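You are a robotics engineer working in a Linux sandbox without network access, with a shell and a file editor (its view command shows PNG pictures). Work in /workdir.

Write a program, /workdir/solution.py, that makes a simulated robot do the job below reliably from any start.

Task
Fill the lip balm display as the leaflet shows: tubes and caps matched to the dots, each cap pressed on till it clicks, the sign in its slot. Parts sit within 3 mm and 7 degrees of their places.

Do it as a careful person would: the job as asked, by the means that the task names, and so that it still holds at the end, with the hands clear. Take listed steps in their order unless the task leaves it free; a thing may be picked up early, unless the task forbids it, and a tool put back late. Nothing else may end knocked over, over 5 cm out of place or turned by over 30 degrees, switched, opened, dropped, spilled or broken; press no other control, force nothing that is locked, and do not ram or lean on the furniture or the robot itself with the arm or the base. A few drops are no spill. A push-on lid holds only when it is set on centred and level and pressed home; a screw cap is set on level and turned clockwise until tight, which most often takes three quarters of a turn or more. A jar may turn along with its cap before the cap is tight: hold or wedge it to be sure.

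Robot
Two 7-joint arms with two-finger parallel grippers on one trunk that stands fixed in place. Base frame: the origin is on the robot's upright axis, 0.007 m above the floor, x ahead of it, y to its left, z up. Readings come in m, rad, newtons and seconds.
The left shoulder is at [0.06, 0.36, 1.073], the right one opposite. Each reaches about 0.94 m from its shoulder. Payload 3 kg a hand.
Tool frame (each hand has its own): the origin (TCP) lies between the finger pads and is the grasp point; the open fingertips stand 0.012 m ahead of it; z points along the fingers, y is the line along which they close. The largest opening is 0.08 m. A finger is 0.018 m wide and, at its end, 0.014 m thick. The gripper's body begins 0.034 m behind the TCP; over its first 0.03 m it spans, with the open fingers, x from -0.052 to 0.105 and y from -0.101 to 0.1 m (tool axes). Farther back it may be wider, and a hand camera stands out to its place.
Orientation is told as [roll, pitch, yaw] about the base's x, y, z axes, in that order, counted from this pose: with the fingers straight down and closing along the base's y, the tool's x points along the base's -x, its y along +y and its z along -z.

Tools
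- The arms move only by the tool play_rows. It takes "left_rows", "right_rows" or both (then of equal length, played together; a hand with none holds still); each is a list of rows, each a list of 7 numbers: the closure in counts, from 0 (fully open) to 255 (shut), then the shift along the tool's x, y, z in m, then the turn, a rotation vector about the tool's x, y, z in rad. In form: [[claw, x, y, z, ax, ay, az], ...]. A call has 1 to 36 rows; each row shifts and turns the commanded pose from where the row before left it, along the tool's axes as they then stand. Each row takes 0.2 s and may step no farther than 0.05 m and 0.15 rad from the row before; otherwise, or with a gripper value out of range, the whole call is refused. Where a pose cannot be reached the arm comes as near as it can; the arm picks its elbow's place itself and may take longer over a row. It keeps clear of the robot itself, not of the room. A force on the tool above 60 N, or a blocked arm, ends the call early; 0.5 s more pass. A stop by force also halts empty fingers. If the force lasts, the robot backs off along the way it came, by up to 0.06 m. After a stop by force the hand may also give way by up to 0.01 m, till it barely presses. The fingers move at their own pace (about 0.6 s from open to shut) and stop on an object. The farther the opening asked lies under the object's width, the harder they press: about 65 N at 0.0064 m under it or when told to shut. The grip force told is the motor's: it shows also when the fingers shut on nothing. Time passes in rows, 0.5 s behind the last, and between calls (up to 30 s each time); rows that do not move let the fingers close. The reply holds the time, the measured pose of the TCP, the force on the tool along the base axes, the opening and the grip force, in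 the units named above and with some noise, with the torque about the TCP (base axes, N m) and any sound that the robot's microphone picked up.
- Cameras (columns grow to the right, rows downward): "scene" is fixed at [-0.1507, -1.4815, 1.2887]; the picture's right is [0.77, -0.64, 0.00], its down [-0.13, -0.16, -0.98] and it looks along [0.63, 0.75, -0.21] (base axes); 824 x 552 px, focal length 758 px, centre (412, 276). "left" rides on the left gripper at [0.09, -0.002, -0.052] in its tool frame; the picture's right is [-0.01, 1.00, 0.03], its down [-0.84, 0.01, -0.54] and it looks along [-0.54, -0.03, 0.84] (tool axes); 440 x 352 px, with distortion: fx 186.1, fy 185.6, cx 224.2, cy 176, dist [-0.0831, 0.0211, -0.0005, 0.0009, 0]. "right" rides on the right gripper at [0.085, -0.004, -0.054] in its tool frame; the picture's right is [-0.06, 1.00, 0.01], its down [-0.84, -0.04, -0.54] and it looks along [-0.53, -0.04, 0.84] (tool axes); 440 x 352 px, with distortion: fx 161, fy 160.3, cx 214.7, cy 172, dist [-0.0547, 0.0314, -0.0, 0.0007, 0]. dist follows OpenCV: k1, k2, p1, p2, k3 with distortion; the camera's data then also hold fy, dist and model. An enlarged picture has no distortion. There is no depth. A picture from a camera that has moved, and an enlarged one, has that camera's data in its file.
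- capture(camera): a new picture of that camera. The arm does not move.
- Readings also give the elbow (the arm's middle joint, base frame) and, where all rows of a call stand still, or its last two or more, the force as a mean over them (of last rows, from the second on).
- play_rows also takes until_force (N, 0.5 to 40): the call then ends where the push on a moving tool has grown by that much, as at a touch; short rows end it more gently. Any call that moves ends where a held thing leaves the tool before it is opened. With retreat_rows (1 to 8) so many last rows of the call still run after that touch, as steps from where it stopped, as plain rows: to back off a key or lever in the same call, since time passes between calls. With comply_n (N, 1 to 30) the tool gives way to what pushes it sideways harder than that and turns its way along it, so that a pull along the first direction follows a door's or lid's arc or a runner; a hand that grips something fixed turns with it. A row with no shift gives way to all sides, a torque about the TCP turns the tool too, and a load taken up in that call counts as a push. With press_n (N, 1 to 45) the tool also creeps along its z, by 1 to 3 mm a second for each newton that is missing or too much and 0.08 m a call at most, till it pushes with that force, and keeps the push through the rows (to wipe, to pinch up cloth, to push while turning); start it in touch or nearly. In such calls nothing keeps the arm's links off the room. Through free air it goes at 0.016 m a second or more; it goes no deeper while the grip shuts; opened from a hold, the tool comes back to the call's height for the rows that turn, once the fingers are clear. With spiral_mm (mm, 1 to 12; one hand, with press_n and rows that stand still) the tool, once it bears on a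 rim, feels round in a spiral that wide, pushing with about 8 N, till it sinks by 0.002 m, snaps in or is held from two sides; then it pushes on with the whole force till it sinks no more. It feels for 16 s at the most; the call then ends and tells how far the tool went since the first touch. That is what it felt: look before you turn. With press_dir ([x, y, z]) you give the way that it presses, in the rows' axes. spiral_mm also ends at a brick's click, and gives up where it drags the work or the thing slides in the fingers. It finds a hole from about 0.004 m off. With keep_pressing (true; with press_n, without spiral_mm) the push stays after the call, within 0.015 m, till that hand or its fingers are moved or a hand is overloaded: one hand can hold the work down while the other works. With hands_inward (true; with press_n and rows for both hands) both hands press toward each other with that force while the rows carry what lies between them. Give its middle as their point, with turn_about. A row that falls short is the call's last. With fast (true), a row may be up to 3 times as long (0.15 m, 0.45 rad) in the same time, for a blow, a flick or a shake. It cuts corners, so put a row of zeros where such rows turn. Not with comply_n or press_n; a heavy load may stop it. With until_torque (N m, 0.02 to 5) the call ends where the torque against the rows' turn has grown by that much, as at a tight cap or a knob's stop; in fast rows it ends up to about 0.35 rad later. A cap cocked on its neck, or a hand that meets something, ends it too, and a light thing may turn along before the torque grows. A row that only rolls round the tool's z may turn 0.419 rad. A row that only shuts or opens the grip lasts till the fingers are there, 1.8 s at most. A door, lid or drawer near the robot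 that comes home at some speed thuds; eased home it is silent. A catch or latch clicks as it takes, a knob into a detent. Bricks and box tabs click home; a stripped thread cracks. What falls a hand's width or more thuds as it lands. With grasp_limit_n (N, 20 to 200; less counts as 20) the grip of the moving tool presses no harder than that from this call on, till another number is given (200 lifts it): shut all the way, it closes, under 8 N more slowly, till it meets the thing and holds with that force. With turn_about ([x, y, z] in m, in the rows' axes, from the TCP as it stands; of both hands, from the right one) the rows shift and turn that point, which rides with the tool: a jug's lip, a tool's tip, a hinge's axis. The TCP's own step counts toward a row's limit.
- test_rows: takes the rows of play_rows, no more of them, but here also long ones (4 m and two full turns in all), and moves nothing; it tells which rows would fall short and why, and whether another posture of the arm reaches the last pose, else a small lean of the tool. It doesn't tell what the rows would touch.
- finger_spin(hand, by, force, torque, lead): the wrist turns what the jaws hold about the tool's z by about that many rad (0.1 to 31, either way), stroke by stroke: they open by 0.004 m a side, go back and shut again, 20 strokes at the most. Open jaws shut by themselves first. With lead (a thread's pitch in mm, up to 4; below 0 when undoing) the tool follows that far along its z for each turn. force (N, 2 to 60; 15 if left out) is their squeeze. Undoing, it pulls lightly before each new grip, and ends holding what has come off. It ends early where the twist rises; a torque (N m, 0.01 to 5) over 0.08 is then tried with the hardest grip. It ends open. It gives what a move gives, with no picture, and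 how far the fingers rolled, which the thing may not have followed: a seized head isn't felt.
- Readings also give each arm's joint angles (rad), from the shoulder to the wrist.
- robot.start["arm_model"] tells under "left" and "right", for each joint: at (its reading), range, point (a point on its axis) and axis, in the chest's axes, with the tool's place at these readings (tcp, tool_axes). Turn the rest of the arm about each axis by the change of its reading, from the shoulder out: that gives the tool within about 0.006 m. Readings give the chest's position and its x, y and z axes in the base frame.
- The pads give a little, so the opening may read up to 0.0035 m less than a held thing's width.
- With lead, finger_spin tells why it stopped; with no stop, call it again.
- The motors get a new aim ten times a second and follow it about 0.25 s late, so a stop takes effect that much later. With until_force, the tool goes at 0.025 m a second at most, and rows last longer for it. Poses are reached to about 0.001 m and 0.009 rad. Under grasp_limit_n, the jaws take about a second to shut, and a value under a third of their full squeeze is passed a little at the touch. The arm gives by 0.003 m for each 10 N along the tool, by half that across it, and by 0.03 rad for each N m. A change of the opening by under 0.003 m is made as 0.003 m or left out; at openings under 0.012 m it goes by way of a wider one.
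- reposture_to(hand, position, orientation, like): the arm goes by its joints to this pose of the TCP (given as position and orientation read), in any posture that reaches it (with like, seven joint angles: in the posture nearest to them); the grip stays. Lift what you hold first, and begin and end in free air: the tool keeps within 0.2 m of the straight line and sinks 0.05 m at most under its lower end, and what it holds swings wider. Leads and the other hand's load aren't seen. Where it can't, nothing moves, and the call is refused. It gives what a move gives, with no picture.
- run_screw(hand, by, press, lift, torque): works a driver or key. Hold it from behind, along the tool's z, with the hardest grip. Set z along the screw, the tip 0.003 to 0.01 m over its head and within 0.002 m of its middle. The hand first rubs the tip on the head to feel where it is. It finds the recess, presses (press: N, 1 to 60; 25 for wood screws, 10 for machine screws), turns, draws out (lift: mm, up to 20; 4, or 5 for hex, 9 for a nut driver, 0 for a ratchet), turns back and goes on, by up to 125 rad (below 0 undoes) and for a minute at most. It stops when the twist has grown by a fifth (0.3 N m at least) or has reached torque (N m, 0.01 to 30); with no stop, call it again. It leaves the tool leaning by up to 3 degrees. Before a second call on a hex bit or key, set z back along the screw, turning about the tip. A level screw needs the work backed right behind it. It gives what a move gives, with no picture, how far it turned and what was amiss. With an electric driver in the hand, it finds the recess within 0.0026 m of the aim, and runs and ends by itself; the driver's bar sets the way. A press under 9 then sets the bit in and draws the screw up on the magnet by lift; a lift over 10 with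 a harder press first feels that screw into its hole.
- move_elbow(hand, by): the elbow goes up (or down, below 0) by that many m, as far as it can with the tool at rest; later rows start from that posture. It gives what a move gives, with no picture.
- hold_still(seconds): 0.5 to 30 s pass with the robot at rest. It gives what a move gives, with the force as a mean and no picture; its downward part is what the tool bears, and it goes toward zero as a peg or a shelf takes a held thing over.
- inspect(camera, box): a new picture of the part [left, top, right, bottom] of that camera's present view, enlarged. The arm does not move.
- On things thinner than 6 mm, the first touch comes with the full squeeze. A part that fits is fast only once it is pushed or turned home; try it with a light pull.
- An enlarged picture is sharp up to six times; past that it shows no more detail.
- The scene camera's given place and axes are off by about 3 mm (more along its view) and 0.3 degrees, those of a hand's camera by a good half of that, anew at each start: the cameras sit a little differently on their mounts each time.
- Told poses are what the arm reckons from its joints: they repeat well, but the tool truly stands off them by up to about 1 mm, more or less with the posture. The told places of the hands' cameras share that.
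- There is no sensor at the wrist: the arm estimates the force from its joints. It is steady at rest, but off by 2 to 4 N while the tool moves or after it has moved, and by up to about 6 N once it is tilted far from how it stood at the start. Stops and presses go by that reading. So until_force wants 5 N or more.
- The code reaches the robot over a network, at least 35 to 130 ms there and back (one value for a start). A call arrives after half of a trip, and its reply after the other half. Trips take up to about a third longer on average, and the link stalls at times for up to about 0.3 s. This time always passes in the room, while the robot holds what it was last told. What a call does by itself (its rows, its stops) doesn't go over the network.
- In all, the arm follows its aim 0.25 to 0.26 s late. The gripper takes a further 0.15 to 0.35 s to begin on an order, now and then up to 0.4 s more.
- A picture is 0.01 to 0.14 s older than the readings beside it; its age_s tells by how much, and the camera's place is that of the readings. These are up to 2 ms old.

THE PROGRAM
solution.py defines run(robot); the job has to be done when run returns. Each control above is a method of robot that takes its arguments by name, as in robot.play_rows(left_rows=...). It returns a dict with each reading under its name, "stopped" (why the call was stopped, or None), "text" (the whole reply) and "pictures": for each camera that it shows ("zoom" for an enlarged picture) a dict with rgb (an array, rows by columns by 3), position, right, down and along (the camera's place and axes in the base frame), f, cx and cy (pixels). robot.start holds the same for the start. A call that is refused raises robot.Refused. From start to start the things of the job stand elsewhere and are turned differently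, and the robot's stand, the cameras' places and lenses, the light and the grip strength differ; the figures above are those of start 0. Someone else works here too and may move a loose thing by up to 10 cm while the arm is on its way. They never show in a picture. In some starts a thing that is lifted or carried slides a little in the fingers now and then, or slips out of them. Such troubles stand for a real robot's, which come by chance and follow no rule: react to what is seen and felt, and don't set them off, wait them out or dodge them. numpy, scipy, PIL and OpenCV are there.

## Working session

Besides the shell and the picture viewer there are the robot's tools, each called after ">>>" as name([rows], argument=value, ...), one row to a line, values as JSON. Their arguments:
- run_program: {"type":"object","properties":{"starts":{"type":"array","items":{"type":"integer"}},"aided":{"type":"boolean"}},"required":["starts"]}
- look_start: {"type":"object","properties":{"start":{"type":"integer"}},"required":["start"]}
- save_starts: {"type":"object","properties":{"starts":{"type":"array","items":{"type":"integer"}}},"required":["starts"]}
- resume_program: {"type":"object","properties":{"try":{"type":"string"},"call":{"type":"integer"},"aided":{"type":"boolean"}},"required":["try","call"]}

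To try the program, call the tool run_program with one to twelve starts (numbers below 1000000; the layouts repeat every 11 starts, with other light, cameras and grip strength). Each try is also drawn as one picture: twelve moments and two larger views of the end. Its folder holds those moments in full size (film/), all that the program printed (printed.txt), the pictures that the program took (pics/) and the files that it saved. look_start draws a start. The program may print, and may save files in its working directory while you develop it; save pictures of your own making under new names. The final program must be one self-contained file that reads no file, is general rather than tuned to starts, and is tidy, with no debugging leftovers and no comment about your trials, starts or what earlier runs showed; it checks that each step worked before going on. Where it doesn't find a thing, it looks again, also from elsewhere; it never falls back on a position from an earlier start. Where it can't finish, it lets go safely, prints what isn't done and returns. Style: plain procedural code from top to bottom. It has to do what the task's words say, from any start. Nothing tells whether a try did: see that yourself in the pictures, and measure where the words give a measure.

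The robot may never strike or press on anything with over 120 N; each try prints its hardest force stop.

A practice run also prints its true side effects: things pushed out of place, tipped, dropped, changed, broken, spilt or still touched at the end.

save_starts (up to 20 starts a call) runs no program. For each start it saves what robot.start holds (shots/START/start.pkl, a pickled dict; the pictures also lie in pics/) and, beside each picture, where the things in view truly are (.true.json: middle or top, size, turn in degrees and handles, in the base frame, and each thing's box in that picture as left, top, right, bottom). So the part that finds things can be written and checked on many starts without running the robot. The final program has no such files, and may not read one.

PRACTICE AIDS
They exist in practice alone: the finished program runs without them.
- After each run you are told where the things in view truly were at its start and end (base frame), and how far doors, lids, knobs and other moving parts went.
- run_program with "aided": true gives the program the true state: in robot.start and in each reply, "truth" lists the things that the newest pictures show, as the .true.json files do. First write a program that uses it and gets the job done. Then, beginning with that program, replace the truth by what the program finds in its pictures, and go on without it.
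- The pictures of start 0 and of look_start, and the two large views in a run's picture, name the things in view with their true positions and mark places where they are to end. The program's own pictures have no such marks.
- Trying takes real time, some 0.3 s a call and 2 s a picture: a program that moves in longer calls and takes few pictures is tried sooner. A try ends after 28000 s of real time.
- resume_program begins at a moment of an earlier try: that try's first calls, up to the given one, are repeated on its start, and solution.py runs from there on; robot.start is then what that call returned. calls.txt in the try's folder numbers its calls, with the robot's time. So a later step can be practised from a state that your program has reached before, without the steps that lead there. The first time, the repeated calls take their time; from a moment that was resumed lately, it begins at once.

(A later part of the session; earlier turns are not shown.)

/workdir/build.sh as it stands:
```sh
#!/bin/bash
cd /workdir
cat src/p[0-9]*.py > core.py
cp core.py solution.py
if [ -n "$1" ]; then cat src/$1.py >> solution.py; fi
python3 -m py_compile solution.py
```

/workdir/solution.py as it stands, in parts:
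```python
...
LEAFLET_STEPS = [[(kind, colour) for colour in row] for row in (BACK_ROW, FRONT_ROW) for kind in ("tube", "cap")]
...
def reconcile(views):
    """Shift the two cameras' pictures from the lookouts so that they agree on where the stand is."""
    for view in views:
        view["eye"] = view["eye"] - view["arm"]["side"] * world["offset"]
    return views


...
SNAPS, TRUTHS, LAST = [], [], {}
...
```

```bash
cd /workdir && cat src/p9_job.py src/debug.py src/fresh.txt src/force.txt
```

```text
# ---------------------------------------------------------------- the job

def is_finished(thing):
    return thing in world["done"] and (thing[0] != "cap" or thing in world["clicked"])


def unfinished():
    """What is still to do in each of the leaflet's steps, leaving out the steps that are complete."""
    steps = [[thing for thing in step if not is_finished(thing)] for step in LEAFLET_STEPS]
    return [step for step in steps if step]


def work_on(robot, things):
    """Take one of these things a stage further toward its place."""
    holder = next((arm for arm in arms.values() if arm["held"]), None)
    unpressed = [thing for thing in things if thing in world["done"]]
    found = [thing for thing in things if thing in world["loose"]]
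    if holder and holder["held"] == SIGN:
        at_slot, _ = best_lean(holder, holder["in_hand"], obstacles(seat_of(SIGN)[0], SIGN))
        if at_slot > least_slot_cost() + HANDOVER_COST:
            hand_over(robot, holder)
        else:
            insert_sign(robot, holder)
            confirm_sign(robot, other_arm(holder))
    elif holder and holder["held"] in things and holder["tries_left"]:
        holder["tries_left"] -= 1
        fit_part(robot, holder)
    elif holder:
        set_down(robot, holder)
    elif unpressed:
        press_cap(robot, unpressed[0])
    elif found == [SIGN] and angle_between(world["loose"][SIGN][1][:, 2], UP) < 25 * DEG:
        pick_sign(robot)
    elif found == [SIGN]:
        recover_sign(robot)
    elif found:
        pick_part(robot, sorted(found, key=lambda thing: thing not in world["relayed"]))
    else:
        raise RuntimeError("not found: " + ", ".join(named(thing) for thing in things))


def draw_back(robot):
    """Lift both hands and take them back from the work."""
    for arm in sorted(arms.values(), key=lambda each: each["at"][0][0]):
        try:
            park(robot, arm)
        except (RuntimeError, robot.Refused) as trouble:
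            print("Trouble while drawing back:", trouble)


def run(robot):
    # The mat's height and the kit's scale begin as rough guesses, which the first survey replaces.
    world.update(mat=0.75, scale=1.0, offset=np.zeros(3), stand=None, table_edge=None, surveyed=False, far=0.0,
                 clicks=0, loose={}, done=set(), clicked=set(), relayed=[], missed=[], bumps=[], pushed=[])
    start_arms(robot)
    fewest_left, stages, troubles = np.inf, 0, 0
    while stages < 40 and troubles < 10:
        try:
            if not world["surveyed"]:
                for arm in arms.values():
                    if not arm["camera_shift"].any() and not arm["held"]:
                        calibrate_camera(robot, arm)
                survey(robot)
            if not unfinished():
                break
            work_on(robot, unfinished()[0])
        except (RuntimeError, robot.Refused) as trouble:
            print("Trouble:", trouble)
            world["surveyed"], troubles = False, troubles + 1
            draw_back(robot)
        stages += 1
        if sum(map(len, unfinished())) < fewest_left:
            fewest_left, stages, troubles = sum(map(len, unfinished())), 0, 0
    for arm in arms.values():
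        try:
            if arm["held"] == SIGN:
                stand_sign_down(robot, arm)
            elif arm["held"]:
                set_down(robot, arm)
        except (RuntimeError, robot.Refused) as trouble:
            print("Trouble while setting down:", trouble)
    draw_back(robot)
    missing = [named(thing) for step in unfinished() for thing in step]
    print("Not done: " + ", ".join(missing) if missing else "The display is filled.")


# ================================================================ DEBUG (not part of the final program)
import pickle, time, traceback, copy
np.set_printoptions(precision=2, suppress=True, linewidth=200)
SNAPS, TRUTHS, LAST = [], [], {}
LOG, MOVES = open('log.txt', 'w'), open('moves.txt', 'w')
_print = print
def _log(*a): _print(f"[{LAST.get('clock', 0):.0f}]", *a, file=LOG, flush=True)
def print(*a):
    _log(*a); _print(f"[{LAST.get('clock', 0):.0f}]", *a)
_note = note
def note(reply):
    LAST['clock'], LAST['reply'] = reply['clock'], reply
    if 'truth' in reply: LAST['truth'] = reply['truth']
    first = reply['text'].split('\n')
    odd = [l for l in first if any(k in l.lower() for k in ('snap', 'click', 'thud', 'sound', 'short', 'left the', 'leaves', 'crack', 'heard'))]
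    if odd: _log('   REPLY', [l[:200] for l in odd])
    elif reply['stopped'] and 'force on the tool changed' not in reply['stopped']: _log('   STOP', reply['stopped'])
    _note(reply)
_look = look
def look(robot, arm, points, margin=0.01):
    v = _look(robot, arm, points, margin)
    SNAPS.append(copy.deepcopy(({k: x for k, x in world.items() if k != 'views'}, arms, arm['name'], traceback.extract_stack()[-3].name + '>' + traceback.extract_stack()[-2].name, LAST.get('clock'))))
    TRUTHS.append(LAST.get('truth'))
    return v
def _wrap(name, show):
    f = globals()[name]
    def g(*a, **k):
        r = f(*a, **k)
        try:
            s = show(r, *a, **k)
            if s: _log(name, f'#{len(SNAPS) - 1}', s)
        except Exception as e: _log(name, 'show failed', repr(e))
        return r
    globals()[name] = g
def _survey_errors():
    T = LAST.get('all', {})
    out = []
    for th, p in world['loose'].items():
        c = placed(p, (0, 0, LENGTH[th[0]] / 2))
        ts = [np.array(t['centre']) for t in T.values() if th[0] in t['name']]
        if ts:
            e = min(np.linalg.norm(c - t) for t in ts)
            if e > 0.003: out.append((th, round(float(e) * 1e3, 1)))
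    return out
def _tool(arm, pose):
    if pose is None: return 'None'
    z = pose[1][:, 2]
    return f"{arm['name']} p={pose[0] * 1e3} spin={np.degrees(sum(wrist_turn(arm, pose))):.0f} tilt={np.degrees(angle_between(z, -UP)):.0f} stretch={stretch(arm, pose[0], z):.3f}"
def _inhand(arm):
    p, R = arm['in_hand']; return f"in_hand={p * 1e3} ang={np.degrees(np.arctan2(R[0, 2], -R[2, 2])):.1f}"
_wrap('calibrate_camera', lambda r, robot, arm: f"{arm['name']} {arm['camera_shift'] * 1e3}")
_survey = survey
def survey(robot):
    LAST['all'] = {}
    _survey(robot)
_wrap('survey', lambda r, robot: f"mat={world['mat']:.4f} k={world['scale']:.4f} stand={world['stand'][0] * 1e3} {np.degrees(yaw_of(world['stand'][1])):.1f} loose={len(world['loose'])} lying={[t for t, p in world['loose'].items() if not is_upright(p)]} errors={_survey_errors()}")
_wrap('plan_part', lambda r, thing, goal: f"{thing} {'mat' if goal[0][0] else 'seat'} cost={r[0]:.1f} {_tool(r[1], r[2])}")
_wrap('plan_press', lambda r, cap: f"{cap} cost={r[0]:.1f} {_tool(r[1], r[2])}")
_wrap('plan_sign', lambda r: f"cost={r[0]:.1f} {_tool(r[1], r[2])} {r[3][0] * 1e3} slot={best_lean(r[1], r[3], obstacles(seat_of(SIGN)[0], SIGN))}")
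_wrap('take', lambda r, robot, arm, thing, in_hand=None: f"{thing} w={arm['width'] * 1e3:.1f} {_inhand(arm)}")
def _err(thing, pose):
    T = LAST.get('truth')
    if not T: return ''
    T = T['things'] if isinstance(T, dict) else T
    c = placed(pose, (0, 0, LENGTH[thing[0]] / 2))
    T = [t for t in T if thing[0] in t['name']]
    if not T: return ' no truth'
    t = min(T, key=lambda t: np.linalg.norm(c - t['centre']))
    return f" err={(c - t['centre']) * 1e3} true tilt={t.get('tilt')} mine={np.degrees(angle_between(pose[1][:, 2], UP)):.1f}"
_wrap('measure_in_hand', lambda r, arm, view: f'{r} ' + _inhand(arm) + _err(arm['held'], held_pose(arm)))
_wrap('measure_sign_in_hand', lambda r, arm, view: f"{_inhand(arm)}" + _err(SIGN, held_pose(arm)))
_wrap('measure_near_end', lambda r, arm, view: f"{_inhand(arm)}")
_wrap('corner_depths', lambda r, robot, arm: f"{r * 1e3} at {(held_pose(arm)[0] - slot_entry(0, 0)[0]) @ world['stand'][1] * 1e3} F={arm['force']}")
_wrap('plan_take_over', lambda r, giver: f"cost={r[0]:.1f} {_tool(other_arm(giver), tool_holding(held_pose(giver), r[1]))} giver {_tool(giver, giver['at'])}")
_wrap('hand_over', lambda r, robot, giver: f"w={other_arm(giver)['width']}")
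_wrap('enter_slot', lambda r, robot, arm, lean, aside: f"{r} lean={lean / DEG:.0f} aside={aside}")
_wrap('line_up', lambda r, robot, arm: f"off={(held_pose(arm)[0] - r) * 1e3} vs seat={(r - mouth_of(arm['held'])) * 1e3} {_tool(arm, arm['at'])}")
_wrap('push_in', lambda r, robot, arm, mouth, depth: f"{r} off={(held_pose(arm)[0] - mouth) / world['scale'] * 1e3} F={arm['force']}")
_wrap('find_things', lambda r, views, last: f'{r:.2f} views={len(views)}')
_wrap('set_down', lambda r, robot, arm: f"{world['loose'][world['relayed'][-1]][0] * 1e3}")
_wrap('insert_sign', lambda r, robot, arm: f"{(world['loose'][SIGN][0] - seat_of(SIGN)[0]) @ world['stand'][1] * 1e3} F={arm['force']}")
_wrap('pick_sign', lambda r, robot: str([(a['width'], a['force']) for a in arms.values() if a['held']]))
_wrap('find_clutter', lambda r, views: f'{len(r)}')
_wrap('is_wound_up', lambda r, arm: r and f"{arm['name']} {arm['joints']}")
_wrap('carry_over', lambda r, robot, arm, goals: len(goals) > 1 and f"{r[0][0] * 1e3} axis={r[0][1][:, 2]} {_tool(arm, r[1])}")
def _sg(p): return f"{middle_of(SIGN, p) * 1e3} head={np.degrees(np.arctan2(p[1][1, 2], p[1][0, 2])):.0f} slant={np.degrees(angle_between(p[1][:, 2], UP)):.0f} off={off_lane(p)[0] / DEG:.0f},{off_lane(p)[1] * 1e3:.0f}"
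_wrap('plan_push', lambda r, pose: f"{_sg(pose)} cost={r[0]:.3f} {_tool(r[1], r[2][0])} -> {r[2][-1][0] * 1e3} expect {_sg(r[3])}")
_wrap('find_sign', lambda r, views, last: r[0] and not is_upright(r[0]) and f"{r[1]:.2f} {_sg(r[0])}")
_wrap('feel_table_edge', lambda r, robot, arm, y: f"{r:.4f} y={y:.3f}")
_wrap('pinch_overhang', lambda r, robot, arm, grasp, in_hand: f"{grasp[0] * 1e3} w={arm['width']}")
_wrap('feel_in', lambda r, robot, arm: 'spiral')
_wrap('confirm_seated', lambda r, robot, arm, thing: f"{thing} {(r[0] - seat_of(thing)[0]) * 1e3} {np.degrees(r[1][:2, 2])}")
_wrap('press_cap', lambda r, robot, cap: f"{cap} ok")
_wrap('confirm_sign', lambda r, robot, w: 'done' if SIGN in world['done'] else f"not right {(world['loose'][SIGN][0] - seat_of(SIGN)[0]) * 1e3} {np.degrees(world['loose'][SIGN][1][:2, 2])}")
_play = play
def play(robot, arm, poses, step=0.046, still=0, **options):
    want = (poses or [arm['aim']])[-1]
    try: r = _play(robot, arm, poses, step, still, **options)
    finally:
        rep = LAST['reply']; st = traceback.extract_stack()
        extra = [l for l in rep['text'].split('\n') if not l.startswith(('left_', 'right_', 'clock', 'chest'))]
        _print(f"[{LAST['clock']:.1f}] {'>'.join(s.name for s in st[-4:-1] if s.name != 'g')} {arm['name'][0]} at={arm['at'][0] * 1e3} miss={(arm['at'][0] - want[0]) * 1e3} {np.degrees(Rotation.from_matrix(arm['at'][1] @ want[1].T).as_rotvec()).round(1)} F={arm['force']} T={np.array(rep[arm['name'] + '_ft_torque'])} w={arm['width'] * 1e3:.1f} g={rep[arm['name'] + '_gripper_force']} q={np.array(rep[arm['name'] + '_joint angles'])} {extra}", file=MOVES, flush=True)
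    if 'press_n' in options: _log('   press', options['press_n'], arm['force'], arm['at'][0] * 1e3)
    return r
_run = run
class _Robot:
    def __init__(self, robot): self.robot = robot
    def __getattr__(self, name): return getattr(self.robot, name)
    def inspect(self, **k):
        r = self.robot.inspect(**k)
        LAST['truth'] = T = r.get('truth')
        if T:
            for t in (T['things'] if isinstance(T, dict) else T): LAST.setdefault('all', {})[t['name'], tuple(t['centre'])] = t
        return r
def run(robot):
    t = time.time()
    try: _run(_Robot(robot))
    finally:
        pickle.dump(SNAPS, open('snaps.pkl', 'wb')); pickle.dump(TRUTHS, open('truths.pkl', 'wb')); _log('real', round(time.time() - t), 'cpu', round(time.process_time()), 'pictures', len(SNAPS))
# deliberate drops (development only)
DROPS = {}
_take2 = take
def take(robot, arm, thing, in_hand=None):
    _take2(robot, arm, thing)
    LAST['takes'] = LAST.get('takes', 0) + 1
    if DROPS.get('when', lambda n, thing: False)(LAST['takes'], thing): LAST['drop'] = arm['name']
_travel = travel
def travel(robot, arm, pose):
    LAST['armed'] = LAST.get('drop') == arm['name']
    try: _travel(robot, arm, pose)
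    finally: LAST['armed'] = False
def _play_rows(self, **k):
    key = str(LAST.get('drop')) + '_rows'
    if not (LAST.get('armed') and key in k): return self.robot.play_rows(**k)
    rng = LAST.setdefault('rng', np.random.default_rng(int(world['mat'] * 1e7) + DROPS.get('seed', 0)))
    LAST['drop'] = None
    rows = [list(r) for r in k[key]]
    i = int(rng.integers(1, max(min(len(rows) - 4, 26), 2)))
    rows = rows[:i + 3]
    for r in rows[i:]: r[0] = 170
    r = dict(self.robot.play_rows(**{key: rows + [[170] + [0] * 6] * 2 + [[255] + [0] * 6] * 3}))
    r['stopped'] = 'the held thing left the tool (test)'; r['text'] += '\nthe held thing left the tool (test)'
    _log('DROP at', np.array(r[key[:-5] + '_position']) * 1e3)
    return r
_Robot.play_rows = _play_rows
_wrap('views_of_stand', lambda r, robot, views: f'{len(r)}')
_wrap('measure_kit', lambda r, views: f"{r} {world['offset'] * 1e3}")
# resume shim: start afresh from any moment (development only)
LEAFLET_STEPS[:] = [[SIGN]]
_start_arms = start_arms
def start_arms(robot):
    s = dict(robot.robot.start)
    _log(sorted(s))
    s.setdefault('arm_model', {n: {'point': [[0.06, y, 0.0]]} for n, y in (('left', 0.36), ('right', -0.36))})
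    s.setdefault('chest position', [0, 0, 1.0729])
    s['pictures'] = {n: robot.capture(camera=n)['pictures'][n] for n in ('left', 'right')}
    robot.start = s
    _start_arms(robot)
    arms['left']['first_joints'] = np.array([0.323, 0.042, 0.096, 2.168, -0.005, 0.932, 0.421])
    arms['right']['first_joints'] = np.array([0.127, -0.379, 0.126, 2.562, 0.056, 0.958, 0.211])
_measure_kit = measure_kit
def measure_kit(views):
    r = _measure_kit(views)
    if r:
        world['done'] |= {(k, c) for k in ('tube', 'cap') for c in HOLES}
        world['clicked'] |= {('cap', c) for c in HOLES}
    return r

# force unusual cap grasps (development only)
FORCED = {'blue': (26, 14), 'purple': (26, 21.5), 'pink': (0, 21.5)}
_part_grasps = part_grasps
def part_grasps(part, upright):
    if part[0] != 'cap' or not upright or part[1] not in FORCED: return _part_grasps(part, upright)
    sweep, height = FORCED[part[1]]
    return [(0, grasp_at((0, way * sweep, height), tool_axes(0, t * DEG))) for t in sorted(range(-65, 60, 5), key=abs) for way in (-1, 1)]
```

```bash
cd /workdir && ./build.sh debug && cat >> solution.py <<'EOF'

# force the stand fallback and stop after the survey (development only)
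_mk = measure_kit
def measure_kit(views):
    LAST['mk'] = LAST.get('mk', 0) + 1
    if LAST['mk'] == 1:
        return False
    keep = [v for v in views[:-2] if v['arm']['name'] == 'left'] + views[-2:]
    rest = [v for v in views if not any(v is k for k in keep)]
    r = _mk(keep)
    if r: reconcile(rest)
    return r
LEAFLET_STEPS[:] = []
EOF
python3 -m py_compile solution.py; ls runs | tail -3
```

```text
053_start98
053_start99
054_start92
```

>>> run_program(starts=[92,86,95], aided=true)

```text
start 92: the program ran to its end; ended at 34 s after 26 calls; force stops 0; side effects: none; picture: runs/055_start92/film.png
truly, at the start (base frame, m): lip balm display stand middle [0.789, -0.06, 0.768], turned -88.0 degrees; open lip balm tube middle [0.775, 0.137, 0.77], turned 13.0 degrees; open lip balm tube middle [0.836, 0.194, 0.77], turned -87.0 degrees; open lip balm tube middle [0.835, 0.127, 0.77], turned 104.0 degrees; open lip balm tube middle [0.791, 0.223, 0.77], turned 121.0 degrees; open lip balm tube middle [0.826, 0.099, 0.77], turned -141.0 degrees; open lip balm tube middle [0.846, 0.242, 0.77], turned 126.0 degrees; open lip balm tube middle [0.747, 0.11, 0.77], turned 33.0 degrees; header sign middle [0.851, -0.303, 0.781], turned 84.0 degrees; lip balm cap middle [0.784, -0.277, 0.75], turned 54.0 degrees; lip balm cap middle [0.774, -0.344, 0.75], turned -77.0 degrees; lip balm cap middle [0.73, -0.301, 0.75], turned -96.0 degrees; lip balm cap middle [0.737, -0.223, 0.75], turned -64.0 degrees; lip balm cap middle [0.724, -0.357, 0.75], turned 82.0 degrees; lip balm cap middle [0.783, -0.385, 0.75], turned 115.0 degrees; lip balm cap middle [0.807, -0.226, 0.75], turned 74.0 degrees
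truly, at the end (base frame, m): lip balm display stand middle [0.789, -0.06, 0.768], turned -88.0 degrees; open lip balm tube middle [0.775, 0.137, 0.77], turned 13.0 degrees; open lip balm tube middle [0.836, 0.194, 0.77], turned -87.0 degrees; open lip balm tube middle [0.835, 0.127, 0.77], turned 104.0 degrees; open lip balm tube middle [0.791, 0.223, 0.77], turned 121.0 degrees; open lip balm tube middle [0.826, 0.099, 0.77], turned -141.0 degrees; open lip balm tube middle [0.846, 0.242, 0.77], turned 126.0 degrees; open lip balm tube middle [0.747, 0.11, 0.77], turned 33.0 degrees; header sign middle [0.851, -0.303, 0.781], turned 84.0 degrees; lip balm cap middle [0.784, -0.277, 0.75], turned 54.0 degrees; lip balm cap middle [0.774, -0.344, 0.75], turned -77.0 degrees; lip balm cap middle [0.73, -0.301, 0.75], turned -96.0 degrees; lip balm cap middle [0.737, -0.223, 0.75], turned -64.0 degrees; lip balm cap middle [0.724, -0.357, 0.75], turned 82.0 degrees; lip balm cap middle [0.783, -0.385, 0.75], turned 115.0 degrees; lip balm cap middle [0.807, -0.226, 0.75], turned 74.0 degrees
[34] The display is filled.

start 86: the program ran to its end; ended at 36 s after 26 calls; force stops 0; side effects: none; picture: runs/055_start86/film.png
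truly, at the start (base frame, m): lip balm display stand middle [0.779, -0.052, 0.782], turned -107.0 degrees; open lip balm tube middle [0.823, 0.117, 0.785], turned 73.0 degrees; open lip balm tube middle [0.763, 0.122, 0.785], turned 154.0 degrees; open lip balm tube middle [0.835, 0.266, 0.785], turned 154.0 degrees; open lip balm tube middle [0.813, 0.24, 0.785], turned -121.0 degrees; open lip balm tube middle [0.767, 0.267, 0.785], turned 63.0 degrees; open lip balm tube middle [0.767, 0.196, 0.785], turned -86.0 degrees; open lip balm tube middle [0.839, 0.15, 0.785], turned -178.0 degrees; header sign middle [0.838, -0.284, 0.796], turned 80.0 degrees; lip balm cap middle [0.707, -0.257, 0.763], turned -56.0 degrees; lip balm cap middle [0.796, -0.34, 0.763], turned -27.0 degrees; lip balm cap middle [0.727, -0.3, 0.763], turned -110.0 degrees; lip balm cap middle [0.777, -0.196, 0.763], turned -134.0 degrees; lip balm cap middle [0.798, -0.259, 0.763], turned 153.0 degrees; lip balm cap middle [0.766, -0.301, 0.763], turned 96.0 degrees; lip balm cap middle [0.722, -0.204, 0.763], turned -75.0 degrees
truly, at the end (base frame, m): lip balm display stand middle [0.779, -0.052, 0.782], turned -107.0 degrees; open lip balm tube middle [0.823, 0.117, 0.785], turned 73.0 degrees; open lip balm tube middle [0.763, 0.122, 0.785], turned 154.0 degrees; open lip balm tube middle [0.835, 0.266, 0.785], turned 154.0 degrees; open lip balm tube middle [0.813, 0.24, 0.785], turned -121.0 degrees; open lip balm tube middle [0.767, 0.267, 0.785], turned 63.0 degrees; open lip balm tube middle [0.767, 0.196, 0.785], turned -86.0 degrees; open lip balm tube middle [0.839, 0.15, 0.785], turned -178.0 degrees; header sign middle [0.838, -0.284, 0.796], turned 80.0 degrees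; lip balm cap middle [0.707, -0.257, 0.763], turned -56.0 degrees; lip balm cap middle [0.796, -0.34, 0.763], turned -27.0 degrees; lip balm cap middle [0.727, -0.3, 0.763], turned -110.0 degrees; lip balm cap middle [0.777, -0.196, 0.763], turned -134.0 degrees; lip balm cap middle [0.798, -0.259, 0.763], turned 153.0 degrees; lip balm cap middle [0.766, -0.301, 0.763], turned 96.0 degrees; lip balm cap middle [0.722, -0.204, 0.763], turned -75.0 degrees
[36] The display is filled.

start 95: the program ran to its end; ended at 34 s after 26 calls; force stops 0; side effects: none; picture: runs/055_start95/film.png
truly, at the start (base frame, m): lip balm display stand middle [0.779, -0.002, 0.771], turned -77.0 degrees; open lip balm tube middle [0.77, 0.301, 0.773], turned 19.0 degrees; open lip balm tube middle [0.832, 0.223, 0.773], turned 135.0 degrees; open lip balm tube middle [0.816, 0.263, 0.773], turned -124.0 degrees; open lip balm tube middle [0.769, 0.25, 0.773], turned -51.0 degrees; open lip balm tube middle [0.763, 0.222, 0.773], turned 151.0 degrees; open lip balm tube middle [0.83, 0.172, 0.773], turned 88.0 degrees; open lip balm tube middle [0.817, 0.306, 0.773], turned 150.0 degrees; header sign middle [0.881, -0.231, 0.785], turned 88.0 degrees; lip balm cap middle [0.725, -0.225, 0.752], turned -6.0 degrees; lip balm cap middle [0.723, -0.276, 0.752], turned -68.0 degrees; lip balm cap middle [0.75, -0.15, 0.752], turned -78.0 degrees; lip balm cap middle [0.796, -0.292, 0.752], turned 21.0 degrees; lip balm cap middle [0.813, -0.269, 0.752], turned 102.0 degrees; lip balm cap middle [0.806, -0.15, 0.752], turned -61.0 degrees; lip balm cap middle [0.8, -0.19, 0.752], turned -128.0 degrees
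truly, at the end (base frame, m): lip balm display stand middle [0.779, -0.002, 0.771], turned -77.0 degrees; open lip balm tube middle [0.77, 0.301, 0.773], turned 19.0 degrees; open lip balm tube middle [0.832, 0.223, 0.773], turned 135.0 degrees; open lip balm tube middle [0.816, 0.263, 0.773], turned -124.0 degrees; open lip balm tube middle [0.769, 0.25, 0.773], turned -51.0 degrees; open lip balm tube middle [0.763, 0.222, 0.773], turned 151.0 degrees; open lip balm tube middle [0.83, 0.172, 0.773], turned 88.0 degrees; open lip balm tube middle [0.817, 0.306, 0.773], turned 150.0 degrees; header sign middle [0.881, -0.231, 0.785], turned 88.0 degrees; lip balm cap middle [0.725, -0.225, 0.752], turned -6.0 degrees; lip balm cap middle [0.723, -0.276, 0.752], turned -68.0 degrees; lip balm cap middle [0.75, -0.15, 0.752], turned -78.0 degrees; lip balm cap middle [0.796, -0.292, 0.752], turned 21.0 degrees; lip balm cap middle [0.813, -0.269, 0.752], turned 102.0 degrees; lip balm cap middle [0.806, -0.15, 0.752], turned -61.0 degrees; lip balm cap middle [0.8, -0.19, 0.752], turned -128.0 degrees
[34] The display is filled.
```

```bash
cd /workdir && for s in 92 86 95; do echo == $s; cat runs/055_start$s/log.txt; done; grep -h survey runs/053_start92/log.txt | head -1; grep -h survey runs/053_start95/log.txt | head -1; echo; cat runs/054_start92/log.txt | cut -c1-220 | head -90
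```

```text
== 92
[2] calibrate_camera #0 left [-0.46  0.08  2.98]
[5] calibrate_camera #1 right [-0.71  0.98  1.49]
[20] views_of_stand #15 2
[20] measure_kit #15 True [-0.42  0.24 -0.91]
[20] find_things #15 0.76 views=14
[20] find_clutter #15 2
[20] survey #15 mat=0.7409 k=0.9221 stand=[787.02 -59.26 740.78] 2.3 loose=15 lying=[] errors=[(('sign', 'stripe'), 4.2)]
[34] The display is filled.
[34] real 39 cpu 8 pictures 16
== 86
[2] calibrate_camera #0 left [ 2.93 -0.21 -2.21]
[5] calibrate_camera #1 right [-2.31 -0.31  3.69]
[22] views_of_stand #15 2
[22] measure_kit #15 True [-1.05  0.51 -0.7 ]
[22] find_things #15 0.72 views=14
[22] find_clutter #15 5
[22] survey #15 mat=0.7550 k=0.9563 stand=[776.79 -52.59 754.79] -16.7 loose=15 lying=[] errors=[]
[36] The display is filled.
[36] real 41 cpu 9 pictures 16
== 95
[2] calibrate_camera #0 left [ 3.63  1.16 -1.74]
[5] calibrate_camera #1 right [-1.93  0.71  0.89]
[20] views_of_stand #15 2
[20] measure_kit #15 True [-1.4   0.66 -1.5 ]
[20] find_things #15 0.67 views=14
[20] find_clutter #15 0
[20] survey #15 mat=0.7437 k=0.9755 stand=[777.65  -2.59 743.66] 13.0 loose=15 lying=[] errors=[(('sign', 'stripe'), 4.2)]
[34] The display is filled.
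[34] real 39 cpu 9 pictures 16
[15] survey #13 mat=0.7410 k=0.9219 stand=[786.95 -59.09 740.93] 2.3 loose=15 lying=[] errors=[(('sign', 'stripe'), 4.1)]
[15] survey #13 mat=0.7430 k=0.9780 stand=[778.32  -2.67 743.03] 13.1 loose=15 lying=[] errors=[(('sign', 'stripe'), 3.7)]

[0] ['arm_model', 'chest axes', 'chest position', 'clock', 'left_elbow', 'left_ft_force', 'left_ft_torque', 'left_gripper_force', 'left_joint angles', 'left_mean force', 'left_orientation', 'left_position', 'left_width',
[310] calibrate_camera #0 left [-0.81  0.24  2.83]
[314] calibrate_camera #1 right [-0.85  1.03  1.45]
[324] measure_kit #13 True [-0.13  0.44 -0.61]
[324] find_things #13 0.88 views=12
[324] find_clutter #13 101
[324] survey #13 mat=0.7410 k=0.9227 stand=[787.38 -59.24 741.05] 2.3 loose=8 lying=[] errors=[(('sign', 'stripe'), 3.7)]
[324] plan_part #13 ('cap', 'orange') seat cost=17.3 right p=[ 845.37 -396.19  763.52] spin=30 tilt=15 stretch=0.668
[324] plan_part #13 ('cap', 'orange') mat cost=20.3 right p=[ 845.37 -396.19  763.52] spin=30 tilt=15 stretch=0.668
[348] take #15 ('cap', 'orange') w=14.5 in_hand=[ 5.47  0.   23.63] ang=-14.7
[353] measure_in_hand #16 True in_hand=[ 5.18 -0.07 21.87] ang=-14.7 err=[-0.57 -1.97  0.33] true tilt=0 mine=0.2
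[354] measure_in_hand #18 True in_hand=[ 5.29  0.03 21.8 ] ang=-14.7 err=[-1.   -1.65  0.07] true tilt=0 mine=0.2
[357] line_up #18 off=[-0.07 -0.49  4.79] vs seat=[-1.02 -0.45  0.68] right p=[795.4 -41.  852.7] spin=70 tilt=14 stretch=0.681
[358] push_in #18 True off=[  0.44  -0.51 -13.56] F=[-1.2  0.1  5.5]
[361] plan_press #18 ('cap', 'orange') cost=1.0 right p=[799.87 -37.85 842.94] spin=30 tilt=10 stretch=0.686
[366] confirm_seated #19 ('cap', 'orange') [-0.5   0.29  1.15] [-0.35  0.28]
[371]    press 13 [-2.4 -1.4 11.2] [800.  -37.  843.9]
[372]    REPLY ['heard: snap']
[372]    press 21 [-2.6 -1.3 19.3] [800.6 -37.6 843. ]
[374] press_cap #19 ('cap', 'orange') ok
[374] plan_part #19 ('tube', 'blue') seat cost=1.1 left p=[823.94  99.97 789.47] spin=-50 tilt=15 stretch=0.683
[394] take #21 ('tube', 'blue') w=13.8 in_hand=[11.46  0.   46.72] ang=-14.8
[398] measure_in_hand #22 True in_hand=[11.73  0.1  46.97] ang=-14.8 err=[-0.75  0.76  0.31] true tilt=0 mine=0.3
[400] measure_in_hand #23 True in_hand=[11.76  0.07 46.93] ang=-14.7 err=[-1.51  0.83  0.35] true tilt=0 mine=0.3
[402] line_up #23 off=[0.75 0.16 3.87] vs seat=[0. 0. 0.] left p=[755.2 -19.4 822.8] spin=-0 tilt=14 stretch=0.664
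[404] push_in #23 True off=[  0.81  -0.48 -20.3 ] F=[0.5 0.5 2.3]
[407] confirm_seated #24 ('tube', 'blue') [-0.16 -0.06  0.35] [-0.69  0.03]
[407] plan_part #24 ('tube', 'purple') seat cost=3.8 left p=[842.86 241.97 789.38] spin=-140 tilt=25 stretch=0.662
[423] take #26 ('tube', 'purple') w=14.0 in_hand=[-18.55   0.    44.03] ang=24.8
[429] measure_in_hand #27 True in_hand=[-18.5   -0.12  44.16] ang=24.8 err=[1.17 1.09 0.77] true tilt=1 mine=0.3
[431] measure_in_hand #28 True in_hand=[-18.37   0.01  44.13] ang=24.8 err=[0.35 0.36 0.75] true tilt=1 mine=0.2
[434] line_up #28 off=[0.41 0.29 4.59] vs seat=[0. 0. 0.] left p=[756.9 -60.5 823.1] spin=-150 tilt=25 stretch=0.693
[436] push_in #28 True off=[  1.37   0.14 -19.94] F=[-0.7  1.5  5.6]
[441] confirm_seated #29 ('tube', 'purple') [ 0.18 -0.09  0.04] [0.5  0.29]
[441] plan_part #29 ('tube', 'pink') seat cost=3.3 right p=[744.87 109.85 789.47] spin=20 tilt=20 stretch=0.689
[463] take #31 ('tube', 'pink') w=14.0 in_hand=[15.43  0.   46.03] ang=-19.5
[467] measure_in_hand #32 True in_hand=[15.86  0.15 45.4 ] ang=-19.5 err=[-0.6  -0.67  0.53] true tilt=1 mine=0.4
[469] measure_in_hand #33 True in_hand=[15.87  0.29 45.35] ang=-19.5 err=[-1.18 -0.22 -0.12] true tilt=1 mine=0.3
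[471] line_up #33 off=[-0.04 -0.41  4.7 ] vs seat=[0. 0. 0.] right p=[ 758.1 -102.4  823.2] spin=30 tilt=19 stretch=0.600
[474] push_in #33 True off=[  0.82  -0.11 -19.94] F=[-0.6 -0.4  0.8]
[476] confirm_seated #34 ('tube', 'pink') [ 0.01 -0.5   0.11] [-0.8  -0.69]
[476] plan_part #34 ('cap', 'blue') seat cost=0.6 right p=[ 704.47 -340.97  756.74] spin=50 tilt=0 stretch=0.567
[493] take #36 ('cap', 'blue') w=14.7 in_hand=[ 0.23 -0.   15.55] ang=0.3
[497] measure_in_hand #37 True in_hand=[ 0.57 -0.13 15.55] ang=0.3 err=[-1.36  0.59  0.45] true tilt=0 mine=0.2
[499] measure_in_hand #39 True in_hand=[ 0.8  -0.12 15.33] ang=0.2 err=[-1.6   0.1   0.47] true tilt=0 mine=0.4
[501] line_up #39 off=[-0.03 -0.63  3.22] vs seat=[-1.    0.11  1.23] right p=[754.5 -20.6 830.8] spin=-1 tilt=1 stretch=0.688
[503] push_in #39 True off=[  0.3    0.29 -13.42] F=[-0.8  0.1  3.3]
[506] plan_press #39 ('cap', 'blue') cost=0.0 right p=[754.56 -20.15 828.3 ] spin=70 tilt=0 stretch=0.686
[511] confirm_seated #40 ('cap', 'blue') [ 0.32 -0.58  1.08] [ 0.39 -0.32]
[516]    press 13 [-1.3 -0.3 12.2] [756.  -20.3 829. ]
[517]    press 21 [-1.1 -0.5 19.1] [756.1 -20.4 828.7]
[518]    REPLY ['heard: snap']
[518]    press 29 [-2.3 -1.5 27.3] [756.1 -19.7 827.3]
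[520] press_cap #40 ('cap', 'blue') ok
[520] plan_part #40 ('cap', 'purple') seat cost=0.6 right p=[ 766.85 -367.6   763.65] spin=40 tilt=0 stretch=0.627
[536] take #42 ('cap', 'purple') w=14.5 in_hand=[-0.12 -0.   23.15] ang=0.2
[542] measure_in_hand #43 True in_hand=[ 0.36 -0.09 23.33] ang=0.2 err=[-1.82 -0.52  0.47] true tilt=0 mine=0.3
[543] measure_in_hand #45 True in_hand=[ 0.54 -0.1  23.06] ang=0.2 err=[-1.8  -0.2   1.44] true tilt=0 mine=0.3
[546] line_up #45 off=[-0.04  0.58  4.28] vs seat=[-0.38  0.35  1.08] right p=[756.6 -59.8 839.5] spin=-0 tilt=1 stretch=0.673
[547] push_in #45 True off=[  0.55   0.9  -13.57] F=[-0.2 -0.6  4.6]
[552] plan_press #45 ('cap', 'purple') cost=0.0 right p=[756.27 -60.87 828.37] spin=70 tilt=0 stretch=0.671
[557] confirm_seated #46 ('cap', 'purple') [ 0.71 -0.64  1.98] [ 0.23 -0.23]
[562]    press 13 [-1.4 -2.2 11.6] [758.2 -60.6 828.7]
[563]    REPLY ['heard: snap']
[563]    press 21 [-1.4 -1.8 19.5] [758.1 -61.4 827.7]
[565] press_cap #46 ('cap', 'purple') ok
[565] plan_part #46 ('cap', 'pink') seat cost=0.9 right p=[ 805.73 -224.61  763.81] spin=100 tilt=15 stretch=0.681
[578] take #48 ('cap', 'pink') w=14.5 in_hand=[-4.75 -0.   22.92] ang=15.0
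[583] measure_in_hand #49 True in_hand=[-4.95 -0.18 22.66] ang=15.0 err=[ 0.5  -0.02  0.12] true tilt=0 mine=0.6
[584] measure_in_hand #51 True in_hand=[-4.69 -0.13 22.45] ang=15.0 err=[ 1.04 -0.37  1.09] true tilt=0 mine=0.6
[587] line_up #51 off=[-1.04  0.02  4.26] vs seat=[ 0.3  -1.15  0.81] right p=[ 758.1 -102.4  839.8] spin=150 tilt=15 stretch=0.628
[588] push_in #51 True off=[ -0.2   -0.18 -14.24] F=[-0.4 -0.1  5.3]
[591] plan_press #51 ('cap', 'pink') cost=0.0 right p=[ 759.8  -101.86  829.11] spin=70 tilt=0 stretch=0.659
[597] confirm_seated #52 ('cap', 'pink') [-0.84  0.03 -0.22] [-0.3  -0.07]
[602]    press 13 [-0.7 -2.2 12.1] [ 760.2 -101.1  828.9]
[604]    REPLY ['heard: snap']
[604]    press 21 [-0.4 -2.1 19.4] [ 759.6 -101.2  827.5]
[606] press_cap #52 ('cap', 'pink') ok
[606] plan_sign #52 cost=10.2 right p=[ 842.45 -348.64  809.04] spin=85 tilt=16 stretch=0.656 [-33.9    0.    76.83] slot=(np.float64(4.526360205374872), 0.05235987755982989)
[620] pick_sign #54 [(0.003, array([-4.4,  1.5,  0.1]))]
[632] measure_sign_in_hand #56 in_hand=[-27.21  -0.    78.02] ang=-13.9 err=[ 0.47 -0.83  0.99] true tilt=5 mine=4.7
[632] corner_depths #56 [-31.91 -23.52] at [-1.9  -5.72 27.72] F=[-0.9 -0.6  1.3]
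[633] measure_sign_in_hand #58 in_hand=[-27.06   0.    77.87] ang=-14.0 err=[ 0.31 -1.75  0.44] true tilt=5 mine=5.0
[633] corner_depths #58 [ -8.51 -17.74] at [-1.22  2.93 13.12] F=[-0.9 -0.6  1.1]
[633] measure_near_end #58 in_hand=[-27.06   0.21  77.87] ang=-14.0
[637] measure_sign_in_hand #59 in_hand=[-27.22   0.21  77.62] ang=-14.0 err=[-0.04 -1.57  0.91] true tilt=5 mine=4.9
[637] corner_depths #59 [ 4.99 -4.19] at [-0.59  3.08 -0.4 ] F=[-1.3  0.  -0.2]
[640] measure_sign_in_hand #60 in_hand=[-27.25   0.21  77.94] ang=-14.0 err=[-0.46 -1.32  1.1 ] true tilt=3 mine=2.6
[640] corner_depths #60 [16.8  15.86] at [ -0.1    0.7  -16.33] F=[-3.3 -0.5  0.8]
[640] enter_slot #60 True lean=3 aside=0.0
```

```bash
cd /workdir && cat src/p6_plan.py
```

```text
# ---------------------------------------------------------------- choosing grasps
# A pose's cost grows as the arm nears the end of its reach or the hand comes close to something.

def clearance(arm, pose, width, spots):
    """The hand's least distance from the spots, the mat and the leaflet that leans behind the kit."""
    boxes = boxes_with_camera(arm, width)
    over_mat = pose[0][2] - world["mat"] + lowest_corner(boxes[len(FINGER_BOXES) * 2:], pose[1][2])
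    leaflet, facing = np.array([world["far"] + 0.035, 0, world["mat"]]), unit(np.array([-1, 0, 0.4]))
    before_leaflet = (pose[0] - leaflet) @ facing + lowest_corner(boxes, facing @ pose[1])
    if min(over_mat, before_leaflet) < 0:
        return 0.0
    local = (spots[:, :3] - pose[0]) @ pose[1]
    close = (local[:, 2] < -0.02) | np.all(np.abs(local) < (0.032, width / 2 + 0.047, 0.032), axis=1)
    return min(over_mat, before_leaflet, np.min(gaps_to(boxes, local[close]) - spots[close, 3], initial=1.0))


def clutter_cost(pose, width):
    """How much of the low clutter on the mat lies where the fingers would be."""
    local = (world["clutter"] - pose[0]) @ pose[1]
    local = local[np.all(np.abs(local) < (0.014, width / 2 + 0.03, 0.016), axis=1)]
    return np.sum(np.clip(1 - gaps_to(hand_boxes(width), local) / 0.003, 0, 1))


def pose_cost(arm, pose, width, spots):
    reach = max(stretch(arm, pose[0] + lift * UP, pose[1][:, 2]) for lift in (0, 0.035))
    if reach > REACH or pose[1][2, 2] > -0.35:
        return np.inf
    wrist = abs(wrist_turn(arm, pose)[1])
    gap = clearance(arm, pose, width, spots) if wrist < 148 * DEG else 0.0
    if gap < 1.5 * MM:
        return np.inf
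    strain = (max(reach - 0.685, 0) / 0.018) ** 2 + (wrist / (150 * DEG)) ** 4
    return strain + (max(0.011 - gap, 0) / 0.0035) ** 2 + clutter_cost(pose, width)


def grasp_at(nominal_mm, axes):
    """A thing's pose in the tool frame when the pads' middle is on this point of it, with the tool at these axes."""
    return in_frame((size(nominal_mm) - PAD_MIDDLE * MM * axes[:, 2], axes), (np.zeros(3), np.eye(3)))


def is_by_ends(in_hand):
    return abs(in_hand[1][1, 2]) > 0.7


def span_of(thing, in_hand):
    """How far a thing holds the pads apart."""
    return size(LENGTH[thing[0]] if is_by_ends(in_hand) else 2 * RADIUS[thing[0]])


def centred(part, in_hand):
    """A part's pose in the hand once the closing fingers have slid it to the middle."""
    return shifted(in_hand, -middle_of(part, in_hand) * (0, 1, 0))


def best_holding(arm, part, pose, in_hand, width, spots):
    """The cheapest way round a part's axis to hold it at this pose: (cost, the tool's pose).

    At a part that isn't upright the hand may stay a little higher, to keep the fingertips off the ground.
    """
    support, floor = support_height(middle_of(part, pose)[None])[0], lowest(part, pose)
    if support > world["mat"]:
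        floor = max(floor, support)
    axes, fingers = axes_along(pose[1][:, 2]), hand_boxes(width)[:len(FINGER_BOXES) * 2]
    best, widths = (np.inf, None), [width, *np.arange(span_of(part, in_hand), width - 0.015, 0.025)]
    for spin in np.arange(0, 360, 10) * DEG:
        tool = tool_holding((pose[0], axes @ yawed(spin)), in_hand)
        lift = max(floor + 2 * MM - tool[0][2] - lowest_corner(fingers, tool[1][2]), 0)
        if lift < (2.5 if is_upright(pose) else 7.5) * MM:
            tool = shifted(tool, lift * UP)
            cost = max(pose_cost(arm, tool, each, spots) for each in widths) + (lift / 0.005) ** 2
            best = min(best, (cost, tool), key=lambda each: each[0])
    return best


def best_goal(arm, part, in_hand, goals, spots, bound=np.inf):
    """Of goals given as (cost, pose), the cheapest one for a part that is held so: (cost, pose, the tool's pose)."""
    best = np.inf, None, None
    for cost, goal in goals:
        if cost < min(best[0], bound):
            holding, tool = best_holding(arm, part, goal, in_hand, span_of(part, in_hand) + RELEASE_SPARE, spots)
            if tool:
                cost += holding + (angle_between(tool[1][:, 2], -UP) / (25 * DEG)) ** 2
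                best = min(best, (cost, goal, tool), key=lambda each: each[0])
    return best


def part_grasps(part, upright):
    """The ways to take a part as (own cost, its pose in the open hand).

    In a tight place it is taken by its very top or off the middle.  A fallen one may also be taken by its ends.
    """
    heights = (GRASP_HEIGHTS if upright else FALLEN_HEIGHTS)[part[0]]
    tilts = sorted(range(-65, 60, 5) if upright else range(-175, 180, 10), key=abs)
    sweeps = (0, -12, 12, -26, 26) if upright and part[0] == "cap" else (0,)
    grasps = [(0.5 * rank + 3 * abs(aside) + abs(sweep) + 10 * (height > LENGTH[part[0]]),
               grasp_at((aside, sweep, height), tool_axes(0, tilt * DEG)))
              for sweep, aside, tilt, (rank, height) in product(sweeps, (0, -4.5, 4.5), tilts, enumerate(heights))]
    if not upright:
        grasps += [(2 + abs(aside), grasp_at((aside, 0, LENGTH[part[0]] / 2), turn([way * 90 * DEG, 0, 0])))
                   for aside in (0, -3, 3, -5.5, 5.5) for way in (-1, 1)]
    palm = BODY_BOXES[0][1][2] * MM
    return [grasp for grasp in grasps if placed(grasp[1], bounds_of(part))[:, 2].min() > palm + 4 * MM]


def around_goal(part, goal):
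    """The obstacles at a goal.  They don't include the tube that a cap goes on."""
    return obstacles(goal[0], part, ("tube", part[1]) if is_in_place(part, goal) else None)


def plan_part(part, goals):
    """The best grasp that serves both for picking a part up and for one of the goals: (cost, arm, pose, opening)."""
    pose = world["loose"][part]
    here, there = obstacles(pose[0], part), around_goal(part, goals[0][1])
    best = np.inf, None, None, None
    for (cost, in_hand), arm in product(part_grasps(part, is_upright(pose)), arms.values()):
        tilt = angle_between(in_hand[1][:, 2], -UP)
        least = min(own + ((tilt - angle_between(goal[1][:, 2], UP)) / (25 * DEG)) ** 2 for own, goal in goals)
        if cost + least < best[0]:
            width = span_of(part, in_hand) + PICK_SPARE + 2 * abs(middle_of(part, in_hand)[1])
            picking, tool = best_holding(arm, part, pose, in_hand, width, here)
            cost += picking
            if cost + least < best[0]:
                cost += best_goal(arm, part, centred(part, in_frame(tool, pose)), goals, there, best[0] - cost)[0]
                best = min(best, (cost, arm, tool, width), key=lambda each: each[0])
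    return best


def plan_press(cap):
    """The best pose for shut fingertips on top of a cap: (cost, arm, pose)."""
    seat = seat_of(cap)
    spots = obstacles(seat[0], cap, ("tube", cap[1]))
    best = np.inf, None, None
    for tilt, arm in product(sorted(range(-30, 35, 5), key=abs), arms.values()):
        cost = (tilt / 10) ** 2 + 4 * (np.linalg.norm(arm["at"][0] - seat[0]) > 0.1)
        if cost < best[0]:
            axes = tool_axes(0, tilt * DEG)
            touching = np.array([6.0 * np.sign(tilt), 0, 12.2]) * MM
            in_hand = in_frame((size(CAP_LENGTH) * UP - axes @ touching, axes), (np.zeros(3), np.eye(3)))
            pressing, tool = best_holding(arm, cap, seat, in_hand, 0.0, spots)
            best = min(best, (cost + pressing, arm, tool), key=lambda each: each[0])
    return best


def slot_entry(lean, depth, dip=0.0, inset=0.0):
    """The sign's pose when it leans toward the robot and reaches this far (m) into the slot.

    dip turns it so that one corner leads (the left one above zero), inset keeps that corner off the slot's end.
    """
    leaning = world["stand"][1] @ turn([0, -lean, 0])
    axes, end = leaning @ turn([-dip, 0, 0]), np.sign(dip) * SIGN_HALF_LENGTH
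    corner = placed(world["stand"], (SLOT_X, end, SLOT_TOP)) - leaning @ (0, np.sign(dip) * inset, depth)
    return corner - size(end) * axes[:, 1], axes


def depth_at(lean):
    """How far a leaning sign goes into the slot before it would jam."""
    return size(min(3 + 1.2 / np.tan(lean + 0.001), SLOT_DEPTH))


def best_lean(arm, in_hand, spots):
    """The least costly lean at which this arm can bring the held sign into the slot: (cost, lean)."""
    options = []
    for degrees in (0, 3, 8, 12):
        tool = tool_holding(slot_entry(degrees * DEG, depth_at(degrees * DEG)), in_hand)
        options.append((pose_cost(arm, tool, SIGN_OPENING, spots) + degrees / 3 + 8 * (degrees > 3), degrees * DEG))
    return min(options)


def sign_pinches(arm):
    """The pinches on the sign's top edge as (own cost, cost at the slot, the sign's pose in the hand)."""
    spots, pinches = obstacles(seat_of(SIGN)[0], SIGN), []
    for tilt, along, side in product(range(-50, 60, 10), (0, -25, 25, -50, 50), (-90, 90)):
        in_hand = grasp_at((0, along, PINCH_HEIGHT), tool_axes(side * DEG, tilt * DEG))
        sees_end = abs((arm["camera_place"] - in_hand[0]) @ in_hand[1][:, 1]) > size(SIGN_HALF_LENGTH + 15)
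        cost = (tilt / 30) ** 2 + (along / 60) ** 2 + 1.5 * (not sees_end)
        pinches.append((cost, best_lean(arm, in_hand, spots)[0], in_hand))
    return sorted(pinches, key=lambda pinch: pinch[0])


def least_slot_cost():
    return min(cost + at_slot for arm in arms.values() for cost, at_slot, _ in sign_pinches(arm))


def top_edge(pose):
    return box_spots(pose, *size([(0, -SIGN_HALF_LENGTH, SIGN_HEIGHT), (0, SIGN_HALF_LENGTH, SIGN_HEIGHT)]), 0.005)


def tipped_sign(pose, lean):
    """The sign turned about the pinch so that it leans toward the robot.

    The pinch stays straight over the foot, since a sign that is pulled over would jam in its holder.
    """
    axes = rotation_between(pose[1][:, 0], pose[1][:, 0] * (1, 1, 0)) @ pose[1]
    upright = middle_of(SIGN, pose) - size(SIGN_HEIGHT / 2) * axes[:, 2], axes
    return turned_about(upright, placed(upright, (0, 0, PINCH_HEIGHT)), -lean * axes[:, 1])


def plan_sign():
    """The best pinch for picking the sign up: (cost, arm, pose, the sign's pose in the hand).

    The hand may lean for more reach.  If the pinch does not serve at the slot, it leaves room for the other hand.
    """
    pose = world["loose"][SIGN]
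    spots, passing_on = obstacles(pose[0], SIGN), least_slot_cost() + HANDOVER_COST
    best = np.inf, None, None, None
    for arm in arms.values():
        for own, at_slot, in_hand in sign_pinches(arm):
            outward = arm["side"] * ((0, 0, -0.06) - in_hand[0]) @ in_hand[1][:, 1]
            later = min(at_slot, passing_on + (max(0.06 - outward, 0) / 0.02) ** 2)
            for lean in sorted(range(-10, 26, 2), key=abs):
                cost = own + later + (lean / 6) ** 2
                if cost < best[0]:
                    tipped = tipped_sign(pose, lean * DEG)
                    tool = tool_holding(tipped, in_hand)
                    cost += pose_cost(arm, tool, SIGN_PICK_OPENING, np.concatenate([spots, top_edge(tipped)]))
                    best = min(best, (cost, arm, tool, in_hand), key=lambda each: each[0])
    return best


def plan_take_over(giver):
    """The best pinch for the other hand on the held sign: (cost, the sign's pose in that hand)."""
    taker, pose = other_arm(giver), held_pose(giver)
    hand = [box_spots(giver["at"], *box, 0.012, 0.012) for box in boxes_with_camera(giver, SIGN_OPENING)]
    spots = np.concatenate(hand + [top_edge(pose)])
    best = np.inf, None
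    for own, at_slot, in_hand in sign_pinches(taker):
        cost, tool = own + min(at_slot, 40), tool_holding(pose, in_hand)
        if cost < best[0]:
            cost += max(pose_cost(taker, each, SIGN_OPENING, spots) for each in (tool, drawn_back(tool, 0.05)))
            best = min(best, (cost, in_hand), key=lambda each: each[0])
    return best


def is_bare_mat(views, point):
    """Whether a patch around the point is plain and pale in the views that show it."""
    patch = point + np.array(list(product(np.linspace(-0.02, 0.02, 11), np.linspace(-0.02, 0.02, 11), [0])))
    hidden, verdicts = hidden_test(), []
    for view in views:
        pixels = project(view, patch)
        shown = in_picture(view, pixels) & ~hidden(view, patch)
        if shown.mean() > 0.7:
            _, saturation, value = sample(view["hsv"], pixels[None])[0][shown].T
            verdicts.append(saturation.max() < 0.2 and value.min() > 0.65 * np.median(value))
    return bool(verdicts) and all(verdicts)


def free_place(part):
    """A point on bare mat with room around it, as near as can be to where both arms reach with ease."""
    spots = obstacles(np.array([0.7, 0.0]), part)
    options = []
    for x, y in product(np.arange(0.62, 0.78, 0.015), np.arange(-0.14, 0.15, 0.02)):
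        room = np.linalg.norm(spots[:, :2] - (x, y), axis=1).min(initial=1.0)
        options.append((np.hypot(x - 0.68, y) + 5 * max(0.06 - room, 0), x, y, room))
    for _, x, y, room in sorted(options):
        point = np.array([x, y, world["mat"]])
        if room > 0.03 and is_bare_mat(world["views"], point):
            return point
    raise RuntimeError("there is no free place on the mat")


def mat_goals(part):
    """The poses in which a part can be left at a free place as (cost, pose), the upright one first.

    If it has to lie, its top should point toward the robot, since the hand leans that way to stand it up.
    """
    place = free_place(part)
    goals = [(3, (place, np.eye(3)))]
    for slant, heading in product((90, 110, 180), np.arange(0, 360, 30) * DEG):
        axis = direction(slant * DEG, heading)
        pose = place - size(LENGTH[part[0]] / 2) * axis, axes_along(axis)
        cost = 12 + (slant - 90) / 5 + 3 * (1 + np.cos(heading)) ** 2
        goals.append((cost, shifted(pose, (world["mat"] - lowest(part, pose)) * UP)))
    return sorted(goals, key=lambda goal: goal[0])
```

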